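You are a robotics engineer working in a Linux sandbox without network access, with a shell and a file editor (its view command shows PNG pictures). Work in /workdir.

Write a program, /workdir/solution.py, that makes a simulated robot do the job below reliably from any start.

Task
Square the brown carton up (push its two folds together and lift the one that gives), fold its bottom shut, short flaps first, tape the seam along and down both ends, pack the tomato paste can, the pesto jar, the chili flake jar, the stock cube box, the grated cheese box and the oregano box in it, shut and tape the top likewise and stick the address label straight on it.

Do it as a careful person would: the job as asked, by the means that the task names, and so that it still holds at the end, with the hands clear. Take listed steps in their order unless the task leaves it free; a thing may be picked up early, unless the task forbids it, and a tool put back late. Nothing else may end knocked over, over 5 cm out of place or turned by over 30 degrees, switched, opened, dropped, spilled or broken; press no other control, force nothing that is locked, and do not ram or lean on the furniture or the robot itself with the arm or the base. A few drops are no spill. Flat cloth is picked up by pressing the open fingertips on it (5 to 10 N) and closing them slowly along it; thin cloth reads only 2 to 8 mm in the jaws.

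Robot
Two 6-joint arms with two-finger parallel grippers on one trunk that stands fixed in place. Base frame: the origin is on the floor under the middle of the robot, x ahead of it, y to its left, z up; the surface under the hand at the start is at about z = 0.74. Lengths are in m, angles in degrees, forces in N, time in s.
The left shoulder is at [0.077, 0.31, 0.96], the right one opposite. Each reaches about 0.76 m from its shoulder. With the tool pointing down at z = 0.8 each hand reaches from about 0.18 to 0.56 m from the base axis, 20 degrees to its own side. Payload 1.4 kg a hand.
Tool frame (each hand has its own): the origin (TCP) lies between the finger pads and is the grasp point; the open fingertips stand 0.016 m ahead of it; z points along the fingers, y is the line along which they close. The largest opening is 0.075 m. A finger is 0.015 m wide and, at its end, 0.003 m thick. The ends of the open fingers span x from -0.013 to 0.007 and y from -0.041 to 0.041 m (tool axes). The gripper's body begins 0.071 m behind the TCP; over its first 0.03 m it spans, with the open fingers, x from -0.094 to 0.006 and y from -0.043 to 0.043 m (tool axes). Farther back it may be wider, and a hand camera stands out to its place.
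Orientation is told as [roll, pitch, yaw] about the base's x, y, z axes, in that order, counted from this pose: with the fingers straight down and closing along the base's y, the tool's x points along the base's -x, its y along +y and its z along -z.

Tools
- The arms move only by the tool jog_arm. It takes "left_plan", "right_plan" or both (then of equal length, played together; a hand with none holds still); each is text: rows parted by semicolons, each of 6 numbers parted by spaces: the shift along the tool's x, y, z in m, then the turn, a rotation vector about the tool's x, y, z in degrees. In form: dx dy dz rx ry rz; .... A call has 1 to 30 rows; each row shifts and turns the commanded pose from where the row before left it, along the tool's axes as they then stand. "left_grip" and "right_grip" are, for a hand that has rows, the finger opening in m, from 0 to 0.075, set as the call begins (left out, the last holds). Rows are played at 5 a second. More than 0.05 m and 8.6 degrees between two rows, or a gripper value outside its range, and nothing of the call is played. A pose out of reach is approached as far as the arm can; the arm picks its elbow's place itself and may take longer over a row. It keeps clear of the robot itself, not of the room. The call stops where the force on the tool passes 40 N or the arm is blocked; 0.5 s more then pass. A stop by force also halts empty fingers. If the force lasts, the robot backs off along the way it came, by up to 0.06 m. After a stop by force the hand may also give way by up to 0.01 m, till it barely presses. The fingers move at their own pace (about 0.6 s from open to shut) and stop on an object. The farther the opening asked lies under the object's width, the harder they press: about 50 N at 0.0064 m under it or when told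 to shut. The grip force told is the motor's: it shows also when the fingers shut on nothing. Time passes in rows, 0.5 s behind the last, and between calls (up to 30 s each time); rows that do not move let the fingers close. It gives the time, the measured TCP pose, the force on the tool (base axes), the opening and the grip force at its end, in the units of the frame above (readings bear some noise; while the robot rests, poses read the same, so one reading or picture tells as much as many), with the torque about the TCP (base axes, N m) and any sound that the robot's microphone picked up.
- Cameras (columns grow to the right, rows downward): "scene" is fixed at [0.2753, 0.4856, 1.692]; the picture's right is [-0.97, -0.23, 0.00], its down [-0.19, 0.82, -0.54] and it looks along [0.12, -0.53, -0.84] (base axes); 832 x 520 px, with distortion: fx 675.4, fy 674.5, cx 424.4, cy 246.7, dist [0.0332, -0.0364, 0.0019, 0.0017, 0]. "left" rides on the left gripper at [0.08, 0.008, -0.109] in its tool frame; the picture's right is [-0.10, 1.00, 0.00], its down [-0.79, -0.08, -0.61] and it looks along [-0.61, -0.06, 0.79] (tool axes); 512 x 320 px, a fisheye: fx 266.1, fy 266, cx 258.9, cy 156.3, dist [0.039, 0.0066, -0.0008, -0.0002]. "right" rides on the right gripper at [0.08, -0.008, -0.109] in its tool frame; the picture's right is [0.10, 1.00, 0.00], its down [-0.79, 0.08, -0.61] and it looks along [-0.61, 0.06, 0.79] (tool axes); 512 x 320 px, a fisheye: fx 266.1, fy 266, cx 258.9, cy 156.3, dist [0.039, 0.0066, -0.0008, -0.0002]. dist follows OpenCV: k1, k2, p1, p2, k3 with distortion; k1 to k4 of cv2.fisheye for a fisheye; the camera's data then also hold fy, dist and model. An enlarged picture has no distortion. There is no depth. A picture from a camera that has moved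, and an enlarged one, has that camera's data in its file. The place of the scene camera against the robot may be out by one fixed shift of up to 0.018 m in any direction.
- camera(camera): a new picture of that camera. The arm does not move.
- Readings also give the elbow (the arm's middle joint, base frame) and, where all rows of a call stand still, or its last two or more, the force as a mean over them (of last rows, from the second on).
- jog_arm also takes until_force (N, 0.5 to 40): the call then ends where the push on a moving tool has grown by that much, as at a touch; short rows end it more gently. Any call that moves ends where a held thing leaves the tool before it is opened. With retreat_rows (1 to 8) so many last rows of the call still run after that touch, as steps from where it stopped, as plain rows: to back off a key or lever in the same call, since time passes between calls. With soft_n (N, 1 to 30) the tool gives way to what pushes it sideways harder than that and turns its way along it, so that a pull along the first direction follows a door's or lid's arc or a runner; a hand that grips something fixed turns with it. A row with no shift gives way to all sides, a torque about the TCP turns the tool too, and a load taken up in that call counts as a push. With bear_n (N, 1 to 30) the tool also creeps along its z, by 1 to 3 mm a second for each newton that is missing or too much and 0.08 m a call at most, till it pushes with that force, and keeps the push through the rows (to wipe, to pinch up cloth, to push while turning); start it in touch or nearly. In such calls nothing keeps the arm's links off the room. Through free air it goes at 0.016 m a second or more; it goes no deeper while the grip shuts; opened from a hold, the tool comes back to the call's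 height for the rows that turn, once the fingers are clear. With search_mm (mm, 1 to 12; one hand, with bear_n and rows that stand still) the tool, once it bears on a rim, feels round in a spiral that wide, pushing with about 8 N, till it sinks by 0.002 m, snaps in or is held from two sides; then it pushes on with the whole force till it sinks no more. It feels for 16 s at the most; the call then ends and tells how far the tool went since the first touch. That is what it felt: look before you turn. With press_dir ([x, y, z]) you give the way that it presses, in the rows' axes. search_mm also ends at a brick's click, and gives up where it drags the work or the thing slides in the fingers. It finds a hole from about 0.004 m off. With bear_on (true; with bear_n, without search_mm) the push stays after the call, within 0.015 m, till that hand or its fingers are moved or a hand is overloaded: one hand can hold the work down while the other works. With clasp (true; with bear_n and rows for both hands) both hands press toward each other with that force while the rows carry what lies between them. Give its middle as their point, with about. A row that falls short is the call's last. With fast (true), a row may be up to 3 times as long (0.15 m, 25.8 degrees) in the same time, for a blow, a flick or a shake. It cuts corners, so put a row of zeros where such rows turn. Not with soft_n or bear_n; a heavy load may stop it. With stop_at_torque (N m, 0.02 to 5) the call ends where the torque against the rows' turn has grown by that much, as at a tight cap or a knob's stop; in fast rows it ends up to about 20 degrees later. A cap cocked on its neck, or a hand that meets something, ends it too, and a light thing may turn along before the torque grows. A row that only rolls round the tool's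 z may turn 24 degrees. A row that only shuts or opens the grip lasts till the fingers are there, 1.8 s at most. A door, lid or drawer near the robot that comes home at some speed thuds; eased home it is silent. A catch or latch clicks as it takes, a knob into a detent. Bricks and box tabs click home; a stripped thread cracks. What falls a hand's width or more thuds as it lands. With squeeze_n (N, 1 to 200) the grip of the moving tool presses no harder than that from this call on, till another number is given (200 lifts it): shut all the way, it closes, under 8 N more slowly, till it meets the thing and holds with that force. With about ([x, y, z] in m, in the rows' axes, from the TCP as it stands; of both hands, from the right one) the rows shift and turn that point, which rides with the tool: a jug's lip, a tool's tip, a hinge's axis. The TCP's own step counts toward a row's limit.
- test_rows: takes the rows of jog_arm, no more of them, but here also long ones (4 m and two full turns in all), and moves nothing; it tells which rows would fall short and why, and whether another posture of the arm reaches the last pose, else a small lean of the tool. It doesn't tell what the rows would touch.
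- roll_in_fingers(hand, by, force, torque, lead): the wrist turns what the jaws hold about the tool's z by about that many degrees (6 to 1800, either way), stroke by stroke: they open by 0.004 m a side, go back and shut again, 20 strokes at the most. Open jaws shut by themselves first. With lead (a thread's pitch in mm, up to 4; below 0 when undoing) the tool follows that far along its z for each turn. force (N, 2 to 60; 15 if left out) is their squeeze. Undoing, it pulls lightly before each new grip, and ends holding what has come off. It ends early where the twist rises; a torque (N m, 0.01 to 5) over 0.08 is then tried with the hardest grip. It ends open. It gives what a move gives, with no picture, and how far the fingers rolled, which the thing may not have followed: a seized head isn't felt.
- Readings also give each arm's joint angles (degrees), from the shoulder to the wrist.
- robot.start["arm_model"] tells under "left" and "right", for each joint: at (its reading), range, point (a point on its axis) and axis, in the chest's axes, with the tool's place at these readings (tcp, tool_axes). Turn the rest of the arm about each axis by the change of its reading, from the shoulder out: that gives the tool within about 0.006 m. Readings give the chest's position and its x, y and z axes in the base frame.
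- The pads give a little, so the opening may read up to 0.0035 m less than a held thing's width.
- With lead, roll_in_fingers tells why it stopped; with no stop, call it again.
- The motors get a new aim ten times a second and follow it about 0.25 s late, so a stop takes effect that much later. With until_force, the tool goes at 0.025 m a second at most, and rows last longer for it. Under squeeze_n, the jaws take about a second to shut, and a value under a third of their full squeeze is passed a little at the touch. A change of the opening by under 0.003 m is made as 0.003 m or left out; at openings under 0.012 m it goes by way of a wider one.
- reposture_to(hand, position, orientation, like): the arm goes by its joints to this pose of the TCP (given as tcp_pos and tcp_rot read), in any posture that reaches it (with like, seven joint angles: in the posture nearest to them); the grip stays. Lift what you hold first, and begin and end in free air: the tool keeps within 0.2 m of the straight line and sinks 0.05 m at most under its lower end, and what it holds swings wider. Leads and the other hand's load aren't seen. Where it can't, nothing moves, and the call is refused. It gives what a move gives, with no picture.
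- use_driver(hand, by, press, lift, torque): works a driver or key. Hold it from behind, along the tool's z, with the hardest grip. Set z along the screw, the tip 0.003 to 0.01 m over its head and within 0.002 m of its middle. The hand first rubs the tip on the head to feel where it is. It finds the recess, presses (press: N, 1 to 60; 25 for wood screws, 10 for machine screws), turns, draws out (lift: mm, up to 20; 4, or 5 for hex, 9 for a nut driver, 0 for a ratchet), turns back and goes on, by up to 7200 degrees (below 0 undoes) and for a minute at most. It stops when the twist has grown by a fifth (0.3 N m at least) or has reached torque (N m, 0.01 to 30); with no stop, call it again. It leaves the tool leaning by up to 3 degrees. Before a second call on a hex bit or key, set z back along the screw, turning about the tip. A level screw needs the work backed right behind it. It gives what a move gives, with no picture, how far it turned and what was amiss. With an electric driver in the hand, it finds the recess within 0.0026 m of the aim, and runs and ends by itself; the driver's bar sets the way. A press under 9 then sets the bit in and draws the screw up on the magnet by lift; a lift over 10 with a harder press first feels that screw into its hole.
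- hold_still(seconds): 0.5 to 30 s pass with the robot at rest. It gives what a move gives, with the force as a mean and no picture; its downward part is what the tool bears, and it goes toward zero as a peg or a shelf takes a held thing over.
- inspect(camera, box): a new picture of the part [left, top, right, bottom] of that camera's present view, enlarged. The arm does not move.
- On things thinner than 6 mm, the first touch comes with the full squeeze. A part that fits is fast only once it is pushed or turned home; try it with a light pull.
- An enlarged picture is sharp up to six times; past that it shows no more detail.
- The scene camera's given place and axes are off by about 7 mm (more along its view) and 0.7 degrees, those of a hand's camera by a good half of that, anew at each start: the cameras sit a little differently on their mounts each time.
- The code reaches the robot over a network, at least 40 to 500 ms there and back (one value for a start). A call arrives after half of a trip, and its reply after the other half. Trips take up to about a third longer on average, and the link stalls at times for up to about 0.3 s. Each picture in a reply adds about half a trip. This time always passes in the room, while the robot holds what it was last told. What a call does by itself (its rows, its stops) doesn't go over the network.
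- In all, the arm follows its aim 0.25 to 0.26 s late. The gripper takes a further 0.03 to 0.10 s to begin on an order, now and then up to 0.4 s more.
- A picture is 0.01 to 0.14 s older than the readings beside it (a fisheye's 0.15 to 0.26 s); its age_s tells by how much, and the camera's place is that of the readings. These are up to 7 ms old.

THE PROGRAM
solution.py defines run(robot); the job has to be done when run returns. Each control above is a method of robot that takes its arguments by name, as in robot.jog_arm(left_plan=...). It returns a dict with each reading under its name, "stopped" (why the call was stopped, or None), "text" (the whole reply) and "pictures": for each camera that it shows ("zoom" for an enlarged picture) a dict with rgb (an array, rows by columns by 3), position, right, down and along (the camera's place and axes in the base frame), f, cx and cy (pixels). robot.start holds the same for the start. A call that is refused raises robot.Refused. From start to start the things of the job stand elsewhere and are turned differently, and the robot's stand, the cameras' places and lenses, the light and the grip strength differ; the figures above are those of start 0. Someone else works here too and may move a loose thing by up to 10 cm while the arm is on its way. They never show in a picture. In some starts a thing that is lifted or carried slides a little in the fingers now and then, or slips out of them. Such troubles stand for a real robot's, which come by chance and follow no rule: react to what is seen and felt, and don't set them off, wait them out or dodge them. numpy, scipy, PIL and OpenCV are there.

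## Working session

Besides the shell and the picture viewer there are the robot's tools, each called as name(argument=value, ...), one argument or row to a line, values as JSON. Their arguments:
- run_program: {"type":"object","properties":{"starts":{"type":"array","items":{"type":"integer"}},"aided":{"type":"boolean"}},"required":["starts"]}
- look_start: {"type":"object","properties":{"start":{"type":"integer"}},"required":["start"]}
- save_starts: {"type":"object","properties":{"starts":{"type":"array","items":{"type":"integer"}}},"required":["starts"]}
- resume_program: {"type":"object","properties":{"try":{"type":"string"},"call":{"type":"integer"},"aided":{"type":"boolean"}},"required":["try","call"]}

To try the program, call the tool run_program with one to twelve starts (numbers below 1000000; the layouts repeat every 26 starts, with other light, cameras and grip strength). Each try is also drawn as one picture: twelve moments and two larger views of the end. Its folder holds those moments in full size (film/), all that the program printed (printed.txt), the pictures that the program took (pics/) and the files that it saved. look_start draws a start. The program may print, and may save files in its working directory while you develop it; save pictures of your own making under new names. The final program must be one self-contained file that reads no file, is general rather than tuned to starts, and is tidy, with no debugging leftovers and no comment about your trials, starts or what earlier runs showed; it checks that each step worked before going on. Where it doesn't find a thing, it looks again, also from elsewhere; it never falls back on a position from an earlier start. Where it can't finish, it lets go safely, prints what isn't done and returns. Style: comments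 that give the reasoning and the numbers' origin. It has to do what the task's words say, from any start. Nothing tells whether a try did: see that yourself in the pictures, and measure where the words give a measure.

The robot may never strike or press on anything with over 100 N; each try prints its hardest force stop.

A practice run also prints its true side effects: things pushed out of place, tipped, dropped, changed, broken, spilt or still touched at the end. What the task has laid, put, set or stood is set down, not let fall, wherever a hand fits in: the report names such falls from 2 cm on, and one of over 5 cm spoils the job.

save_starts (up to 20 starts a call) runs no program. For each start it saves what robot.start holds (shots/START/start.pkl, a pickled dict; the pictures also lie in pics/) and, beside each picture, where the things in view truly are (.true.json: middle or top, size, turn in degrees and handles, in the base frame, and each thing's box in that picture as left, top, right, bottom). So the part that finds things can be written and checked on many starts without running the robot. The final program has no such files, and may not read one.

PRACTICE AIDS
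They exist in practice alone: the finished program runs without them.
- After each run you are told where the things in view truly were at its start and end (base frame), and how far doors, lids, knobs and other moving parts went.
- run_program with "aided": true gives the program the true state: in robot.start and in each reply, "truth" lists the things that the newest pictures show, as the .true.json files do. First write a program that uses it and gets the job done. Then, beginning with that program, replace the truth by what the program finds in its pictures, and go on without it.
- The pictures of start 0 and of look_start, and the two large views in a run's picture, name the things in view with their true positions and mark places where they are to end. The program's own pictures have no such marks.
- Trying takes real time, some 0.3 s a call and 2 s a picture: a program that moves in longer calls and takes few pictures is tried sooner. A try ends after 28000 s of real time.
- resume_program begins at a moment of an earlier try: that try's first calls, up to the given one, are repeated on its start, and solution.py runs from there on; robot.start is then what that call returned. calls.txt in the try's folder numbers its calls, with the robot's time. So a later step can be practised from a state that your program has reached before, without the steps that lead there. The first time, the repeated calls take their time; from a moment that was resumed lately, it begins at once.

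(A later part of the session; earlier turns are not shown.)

```bash
cd /workdir && wc -l src/*.py && cat mk.sh && ls runs | tail -20
```

```text
    99 src/body.py
   310 src/bot.py
    85 src/cam.py
    71 src/find.py
    96 src/fit.py
   117 src/flaps.py
   114 src/goods.py
   205 src/job.py
   190 src/kin.py
    97 src/label.py
    65 src/main.py
   201 src/pack.py
   114 src/plan.py
   196 src/see.py
   154 src/shape.py
   174 src/square.py
    82 src/survey.py
   190 src/tape.py
   190 src/turn.py
  2750 total
#!/bin/bash
cd /workdir; cat src/{kin,cam,shape,fit,body,bot,see,find,plan,job,survey,square,turn,flaps,tape,goods,pack,label,main}.py "$@" > solution.py
096_start54
096_start55
096_start56
096_start57
096_start58
096_start59
097_start53
098_start53
099_start58
100_start60
100_start61
100_start62
100_start63
100_start65
100_start66
100_start67
100_start68
101_start56
101_start60
101_start61
```

```bash
cd /workdir && cat src/goods.py
```

```text
# Size (mm; no width: round), the colours of top and side, and the slot in the carton: mm along and across from
# its middle, turn of the thing and lean of the hand (degrees), and the grip's shift along the thing (mm).
# Between the upright flaps the hand has only 10 mm to spare; this order and these slots are what leaves
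# it most room, by a search over the models of hand, carton and goods.
GOODS = {'stock cube box': ((66, 42, 30), (YELLOW, YELLOW), (-70, -32, 13, 35, 18)),
         'grated cheese box': ((60, 45, 58), (BLUE, BLUE), (-73, 30, -4, 35, 15)),
         'tomato paste can': ((53, 0, 62), (METAL, RED), (69, -42, -33, -20, 4)),
         'pesto jar': ((54, 0, 66), (GREEN, None), (46, 30, 18, -12, 4)),
         'oregano box': ((56, 36, 50), (WHITE, WHITE), (4, -28, 3, 7, -4)),
         'chili flake jar': ((42, 0, 70), (ORANGE, ORANGE), (-12, 27, -3, 6, 4))}
FLOOR = TABLE + 2 * BOARD           # inside the carton


def half_of(name):
    return np.array(GOODS[name][0]) / 2000


def toppled(name):
    """Its half sizes when it lies on its side.  A can or jar then counts as a box, with x towards its lid."""
    a, b, c = half_of(name)
    return vec(a, c, b) if b else vec(c, a, a)


def rolls(name, half):
    return half_of(name)[1] == 0 and half[1] > 0


def looks(name, half, foot):
    """What to look for.  The can's lid only mirrors the room, so it is known by its red side."""
    (length, width, height), (top, side) = 2 * half, GOODS[name][1]
    if rolls(name, half):
        return [part(0, 0, foot + half[2], length, width, side)] + [part(half[0] - 0.007, 0, foot + half[2], 0.014, width, top)] * (top != METAL)
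    return [part(0, 0, foot + height, length, width, top)] + [part(0, 0, foot + 0.01, length, 0, side)] * (top == METAL)


def inside_of(solid, points):
    """How far inside a solid's outline on the table the points lie; negative outside."""
    points = np.atleast_2d(points)[:, :3]
    return -distances(np.column_stack([points, np.zeros(len(points))]), [(solid[0], solid[1] + Z)])


def in_carton(job, T):
    return job.carton.turns == 3 and inside_of(box(job.carton.middle, (WIDTH, LENGTH, 0), job.carton.place[2]), T[:3, 3]) > 0


def contents(job):
    return [(job.carton.T @ F, half) for F, half in job.packed.values()]


def resting(job, T, half):
    """A solid at the place of T: on the board, on the table, or on the carton's floor."""
    beside = 'goods board' in job.things and inside_of(job.things['goods board'], T[:3, 3]) < 0
    foot = FLOOR if in_carton(job, T) else TABLE if beside else BOARD_TOP
    return shifted(T, (foot + half[2] - T[2, 3]) * Z), half


def locate(job, name, views, low, high, taken):
    """Score and solid of the likeliest way in which the thing rests there.  Unless something fell, that is upright."""
    def fit(half, foot, low, high, taken):
        parts, turn = looks(name, half, foot), 360 if rolls(name, half) else 180 if half[1] else 1
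        score, T = find(views, parts, low, high, range(0, turn, 10), taken)
        T, half = resting(job, T if rolls(name, half) else refine(views, parts[:1], T)[0], half)
        return score, (shifted(T, (foot - FLOOR) * Z * (foot > BOARD_TOP)), half)

    best = fit(half_of(name), BOARD_TOP, low, high, taken)
    if best[0] < 0.45 and 'goods board' in job.things:
        best = max(best, fit(half_of(name), TABLE, low, high, taken), key=first)
    if job.fall is not None or best[0] < 0.2 or name in job.things and np.any(job.things[name][1] != half_of(name)):
        others = [fit(toppled(name), foot, low, high, taken) for foot in (BOARD_TOP, TABLE)]
        # In the carton it may lie on one of the goods that are packed.
        others += [fit(half, FLOOR + 2 * below[2], T[:2, 3] - 0.03, T[:2, 3] + 0.03, ()) for T, below in contents(job)
                   for half in (half_of(name), toppled(name)) if job.taken and job.taken[0] == name]
        trace('note', job, 'locate', name[:5], best[0], [o[0] for o in others])  #D
        best = max(best, *((0.85 * score, solid) for score, solid in others), key=first)
    trace('found', job, name, best[0], best[1][0])  #D
    return best


def find_goods(job, views, low, high):
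    """The goods that are not yet packed; the pale ones last, when the others' places are ruled out."""
    taken = contents(job)
    for name in sorted(set(GOODS) - set(job.packed), key=lambda n: (WHITE in GOODS[n][1], METAL in GOODS[n][1], n)):
        job.things[name] = job.search(LEFT, name, views, area(low, high, TABLE + 0.05), lambda: locate(job, name, views, low, high, taken), 0.25)
        taken.append(job.things[name])
    # A heap of blue cloth lies somewhere behind the board.  It is about 0.22 wide and 0.08 high.
    grid = Grid((0.25, 0.2), (0.9, 0.8), 0.01)
    blue = cv2.erode(evidence(views, grid, TABLE + 0.03, CLOTH)[2], None) > 0.4
    if blue.sum() > 15:
        job.things['cloth'] = pose((*grid.xy[blue].mean(0), TABLE + 0.04)), vec(0.11, 0, 0.04)


def look_at_goods(job):
    """Find them anew, up to 0.12 m from where they were or 0.2 m from where one fell."""
    places = np.array([job.things[name][0][:2, 3] for name in GOODS if name not in job.packed])
    low, high = places.min(0) - 0.12, places.max(0) + 0.12
    views = job.look(LEFT, area(low, high, TABLE + 0.05), 3, (0, -0.2, -1))
    if job.fall is not None:
        middle = job.carton.middle[:2]
        views += job.look(LEFT, area(middle - (0.07, 0.1), middle + (0.07, 0.1), FLOOR + 0.04), 2, distance=0.33)
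        views += job.look(LEFT, area(job.fall - 0.15, job.fall + 0.15, TABLE + 0.03), 2, earlier=views)
        low, high = np.min([low, job.fall - 0.2, middle - 0.13], 0), np.max([high, job.fall + 0.2, middle + 0.13], 0)
    trace('goods', job, views, low, high)  #D
    find_goods(job, views, np.maximum(low, (job.table_edge, -1)), high)


def glance(views, name, solid, reach):
    """The thing's pose if the views show it within `reach` of where it is thought to be, or else None."""
    T, half = solid
    parts = looks(name, half, T[2, 3] - half[2])
    score, found = find(views, parts, T[:2, 3] - reach, T[:2, 3] + reach, yaw_of(T) + np.arange(-10, 11, 5) * bool(half[1]))
    trace('glance', None, name, score, found[:3, 3] - T[:3, 3])  #D
    return shifted(found, T[2, 3] * Z) if score > 0.22 else None
```

```bash
cd /workdir && cat src/pack.py
```

```text
def grip_on(solid, azimuth, lean, offset=0.0, depth=0.005):
    T, half = solid
    R = rot(Z, azimuth)
    return pose(T[:3, 3] + (half[2] - depth) * Z + offset * R[:, 0], R @ rot(Y, lean) @ np.diag([1.0, -1.0, -1.0]))


def grips_on(solid, leans, offset=0.0, every=180, depth=0.005):
    return [grip_on(solid, yaw_of(solid[0]) + a, lean, offset, depth) for a in range(0, 360, every if solid[1][1] else 15) for lean in leans]


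def grips_to_right(solid):
    """Grips on a lying can or jar, from the side of its lid, with which the hand clears the table both now and upright."""
    return [grip_on(solid, yaw_of(solid[0]) + 180 * (lean < 0), lean, math.copysign(0.014, lean), solid[1][2] - 0.002)
            for lean in (50, 46, 42, -26, -31)]


def slot(carton, name, half, change=(0, 0, 0, 0)):
    """The thing in its slot, and the tool's pose on it."""
    along, across, yaw, lean, offset = GOODS[name][2]
    Q = rot(Z, carton.place[2] + 90)
    yaw += carton.place[2] + 90 + change[2]
    solid = pose(vec(*carton.place[:2], FLOOR + half[2]) + Q @ vec(along / 1000 + change[0], across / 1000 + change[1], 0), rot(Z, yaw)), half
    return solid, grip_on(solid, yaw, lean + change[3], offset / 1000)


def width_in(solid, T):
    """What the jaws of a tool at T close on."""
    F, half = solid
    return 2 * half[0] if half[1] == 0 else 2 * np.abs(T[:3, 1] @ F[:3, :3]) @ half


def in_the_way(job, name):
    """All that a hand with that thing has to keep clear of, but what it stands on."""
    return TRUNK + job.others(name, 'goods board') + [panel for i, panel in enumerate(job.carton.panels) if i % 3 != 1] + contents(job)


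def best_grip(job, name, solid, grips):
    """Cost and pose of the grip that has most room for the open fingers and for the joints; over 1 is too tight."""
    arm, solids = job.arms[LEFT], in_the_way(job, name)
    best = (np.inf, None)
    for cost, T in sorted(((strain(arm, T) + strain(arm, shifted(T, 0.02 * Z)), T) for T in grips), key=first):
        if cost < best[0]:
            best = min(best, (cost + crowding(arm_balls(LEFT, T, gap_for(job, solid, T)), solids), T), key=first)
    return best


def gap_for(job, solid, T):
    return min(OPEN, width_in(solid, T) + (0.012 if in_carton(job, solid[0]) else 0.022))


def take(job, name, T):
    """Grip a thing with the tool at T and lift it, unless a last look shows that it has been moved."""
    bot, arm, solid, solids = job.bot, job.arms[LEFT], job.things[name], in_the_way(job, name)
    width, gap, deep = width_in(solid, T), gap_for(job, solid, T), in_carton(job, solid[0])
    # Coming along its fingers, the hand has the thing in full view.
    down = way_up(arm, T, gap, None, solids + [TABLE_TOP], 0.2 if deep else 0.07, 0 if deep else 0.8)[::-1]
    bot.travel({LEFT: down[0]}, job.everything() + contents(job), {LEFT: gap}, rest=2)
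    seen = glance([bot.picture(LEFT)], name, solid, 0.007)
    if seen is None:
        raise Trouble('the %s is no longer where it was' % name)
    down = [shifted(F, (seen - solid[0])[:3, 3] / 2) for F in down]
    bot.move({LEFT: down[:-2]})
    bot.steer({LEFT: [Key(F) for F in down[-2:]]})
    bot.move({LEFT: [arm.goal]}, {LEFT: 0.0}, rest=5, squeeze_n=25)
    trace('note', job, 'grip', 1000 * (arm.gap - width), 1000 * arm.miss())  #D
    if not arm.holds(width):
        bot.move({LEFT: [arm.goal]}, {LEFT: gap}, rest=4)
        bot.move({LEFT: down[::-1]})
        raise Trouble('the fingers did not close on the %s' % name)
    arm.load, arm.weight = carried(skin(solid), inv(T)), (1.0, apply(inv(T), solid[0][:3, 3]))
    job.taken, job.fall = (name, T), None
    bot.move({LEFT: way_up(arm, down[-1], width, arm.load, solids + [TABLE_TOP], 0.2 if deep else 0.09)[1:]})


def put(job, name, solid, T, check=None):
    """Lower the held thing into that place, let go and come up again; `check` may call it off over the place."""
    bot, arm, width, solids = job.bot, job.arms[LEFT], width_in(solid, T), in_the_way(job, name)
    rise = 0.2 if in_carton(job, solid[0]) else 0.07
    down = way_up(arm, T, width, arm.load, solids, rise)[::-1]
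    up = way_up(arm, T, width + 0.007, None, solids + [solid], rise)
    bot.travel({LEFT: down[0]}, job.around(name) + job.carton.panels + contents(job), rest=2)
    if check and not check():
        return False
    bot.move({LEFT: down[:-4]})
    bot.steer({LEFT: [Key(F) for F in down[-5:]]})
    if not arm.holds(width):
        raise Trouble('the %s has left the fingers' % name)
    trace('note', job, 'put', 1000 * (arm.gap - width), 1000 * arm.miss())  #D
    arm.load = arm.weight = job.taken = None
    job.things[name] = solid
    bot.move({LEFT: [arm.goal]}, {LEFT: width + 0.007}, rest=3)
    bot.move({LEFT: up[1:]})
    return True


def restage(job, name, grips, wanted, upright=False):
    """Move a thing by one of the grips to where, and turned so that, the hand can take it with one of the wanted ones."""
    solid, others = job.things[name], job.others(name, 'goods board') + job.carton.panels
    cost, T = best_grip(job, name, solid, grips)
    half, held = half_of(name) if upright else solid[1], pose(NO_SHIFT, rot(Y, -90 * upright)) @ inv(solid[0]) @ T
    best = (np.inf,)
    for x, y in sorted(itertools.product(job.table_edge + np.arange(0.05, 0.31, 0.025), np.arange(0.0, 0.56, 0.025)),
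                       key=lambda spot: math.dist(spot, solid[0][:2, 3])):
        for turn in sorted(range(-150, 181, 30), key=abs):
            there = resting(job, pose((x, y, 0), rot(Z, turn) @ solid[0][:3, :3]), half)
            inside = inside_of(job.things['goods board'], skin(there))
            if (inside.min() > -0.004 or inside.max() < -0.01) and clearance(skin(there), others) > 0.025 and not in_carton(job, there[0]):
                total = best_grip(job, name, there, [there[0] @ held])[0] + abs(turn) / 900
                if total < best[0]:
                    best = min(best, (total + best_grip(job, name, there, wanted(there))[0], there), key=first)
        if best[0] < 0.4:
            break
    trace('note', job, 'restage', name, cost, best[0])  #D
    if max(cost, best[0]) > 2:
        raise Trouble('the hand finds no room to take the %s' % name)
    take(job, name, T)
    put(job, name, best[1], best[1][0] @ held)


def plain_grips(name, solid):
    if rolls(name, solid[1]):
        return grips_on(solid, range(-20, 41, 10), depth=solid[1][2] - 0.004)
    return grips_on(solid, range(-20, 46, 5), 0.004, 90)


def free_slot(job, name, half):
    """How to change the thing's slot so that the hand has most room there; by much only if something fell into it."""
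    arm, carton, solids = job.arms[LEFT], job.carton, in_the_way(job, name)
    later = [slot(carton, other, half_of(other))[0] for other in GOODS if other != name and other not in job.packed]

    def cost(change):
        there, T = slot(carton, name, half, change)
        return (crowding(arm_balls(LEFT, T, width_in(there, T) + 0.006, carried(skin(there), inv(T))), solids) + strain(arm, T)
                + sum(min(crowding(skin(there), [other]), 2) for other in later))

    def bettered(start):
        return start + least(lambda step: cost(start + step), (0.004, 0.004, 5, 4))

    change = bettered(np.zeros(4))
    trace('note', job, 'slot', cost(change))  #D
    if cost(change) > 4:
        along, across, yaw, lean, _ = GOODS[name][2]
        tries = np.random.default_rng(0).uniform(-1, 1, (1500, 4)) * (0.09, 0.055, 35, 35) - (along / 1000, across / 1000, yaw, lean)
        change = min([change] + [bettered(bettered(start)) for start in sorted(tries, key=cost)[:6]], key=cost)
        trace('note', job, 'other slot', cost(change), change)  #D
    return change


def pack_next(job, carton):
    """Pack the next of the goods.  The carton has to stand where the left hand reaches all slots still empty."""
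    bot, todo = job.bot, [name for name in GOODS if name not in job.packed]
    yield min(job.arms[LEFT].margin(shifted(slot(carton, name, half_of(name))[1], h * Z)) for name in todo for h in (0, 0.045)) / 5
    yield
    name = todo[0]
    half = half_of(name) if half_of(name)[1] == 0 else job.things[name][1]

    def wanted(solid):
        return grips_on(solid, [GOODS[name][2][3] + change[3]], GOODS[name][2][4] / 1000)

    def cost(grips):
        return best_grip(job, name, job.things[name], grips(job.things[name]))[0]

    def still_there():
        views = [bot.picture(LEFT)]
        _, share, seen = fit_carton(views, job.carton, 0.01, 1.0)
        trace('over', job, views, share, seen)  #D
        return share > 0.45 and np.linalg.norm(seen.middle - job.carton.middle) < 0.012 and abs(seen.place[2] - job.carton.place[2]) < 3

    job.park(RIGHT)
    # What has fallen into the carton is taken up again and set down properly, unless no hand fits in there.
    if not in_carton(job, job.things[name][0]) or cost(functools.partial(plain_grips, name)) <= 2:
        change = free_slot(job, name, half)
        if rolls(name, job.things[name][1]):
            if cost(grips_to_right) > 1.0:
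                restage(job, name, plain_grips(name, job.things[name]), grips_to_right)
            restage(job, name, grips_to_right(job.things[name]), wanted, upright=True)
        if cost(wanted) > 1.0:
            restage(job, name, plain_grips(name, job.things[name]), wanted)
        take(job, name, best_grip(job, name, job.things[name], wanted(job.things[name]))[1])
        if not put(job, name, *slot(job.carton, name, half, change), still_there):
            job.look_at_carton()
            job.park(RIGHT)
            put(job, name, *slot(job.carton, name, half, change))
    there = job.things[name]
    seen = glance(job.look(LEFT, skin(there)[2::3, :3], distance=0.3), name, there, 0.02)
    job.packed[name] = inv(job.carton.T) @ (there[0] if seen is None else seen), there[1]
    del job.things[name]
    job.taken = job.fall = None


def pack(job, liked):
    if job.arms[LEFT].load is not None:
        name, T = job.taken
        put(job, name, job.things[name], T)
    if not job.goods_seen:
        look_at_goods(job)
    job.goods_seen = False
    job.do(pack_next, liked)
    job.goods_seen = True
```

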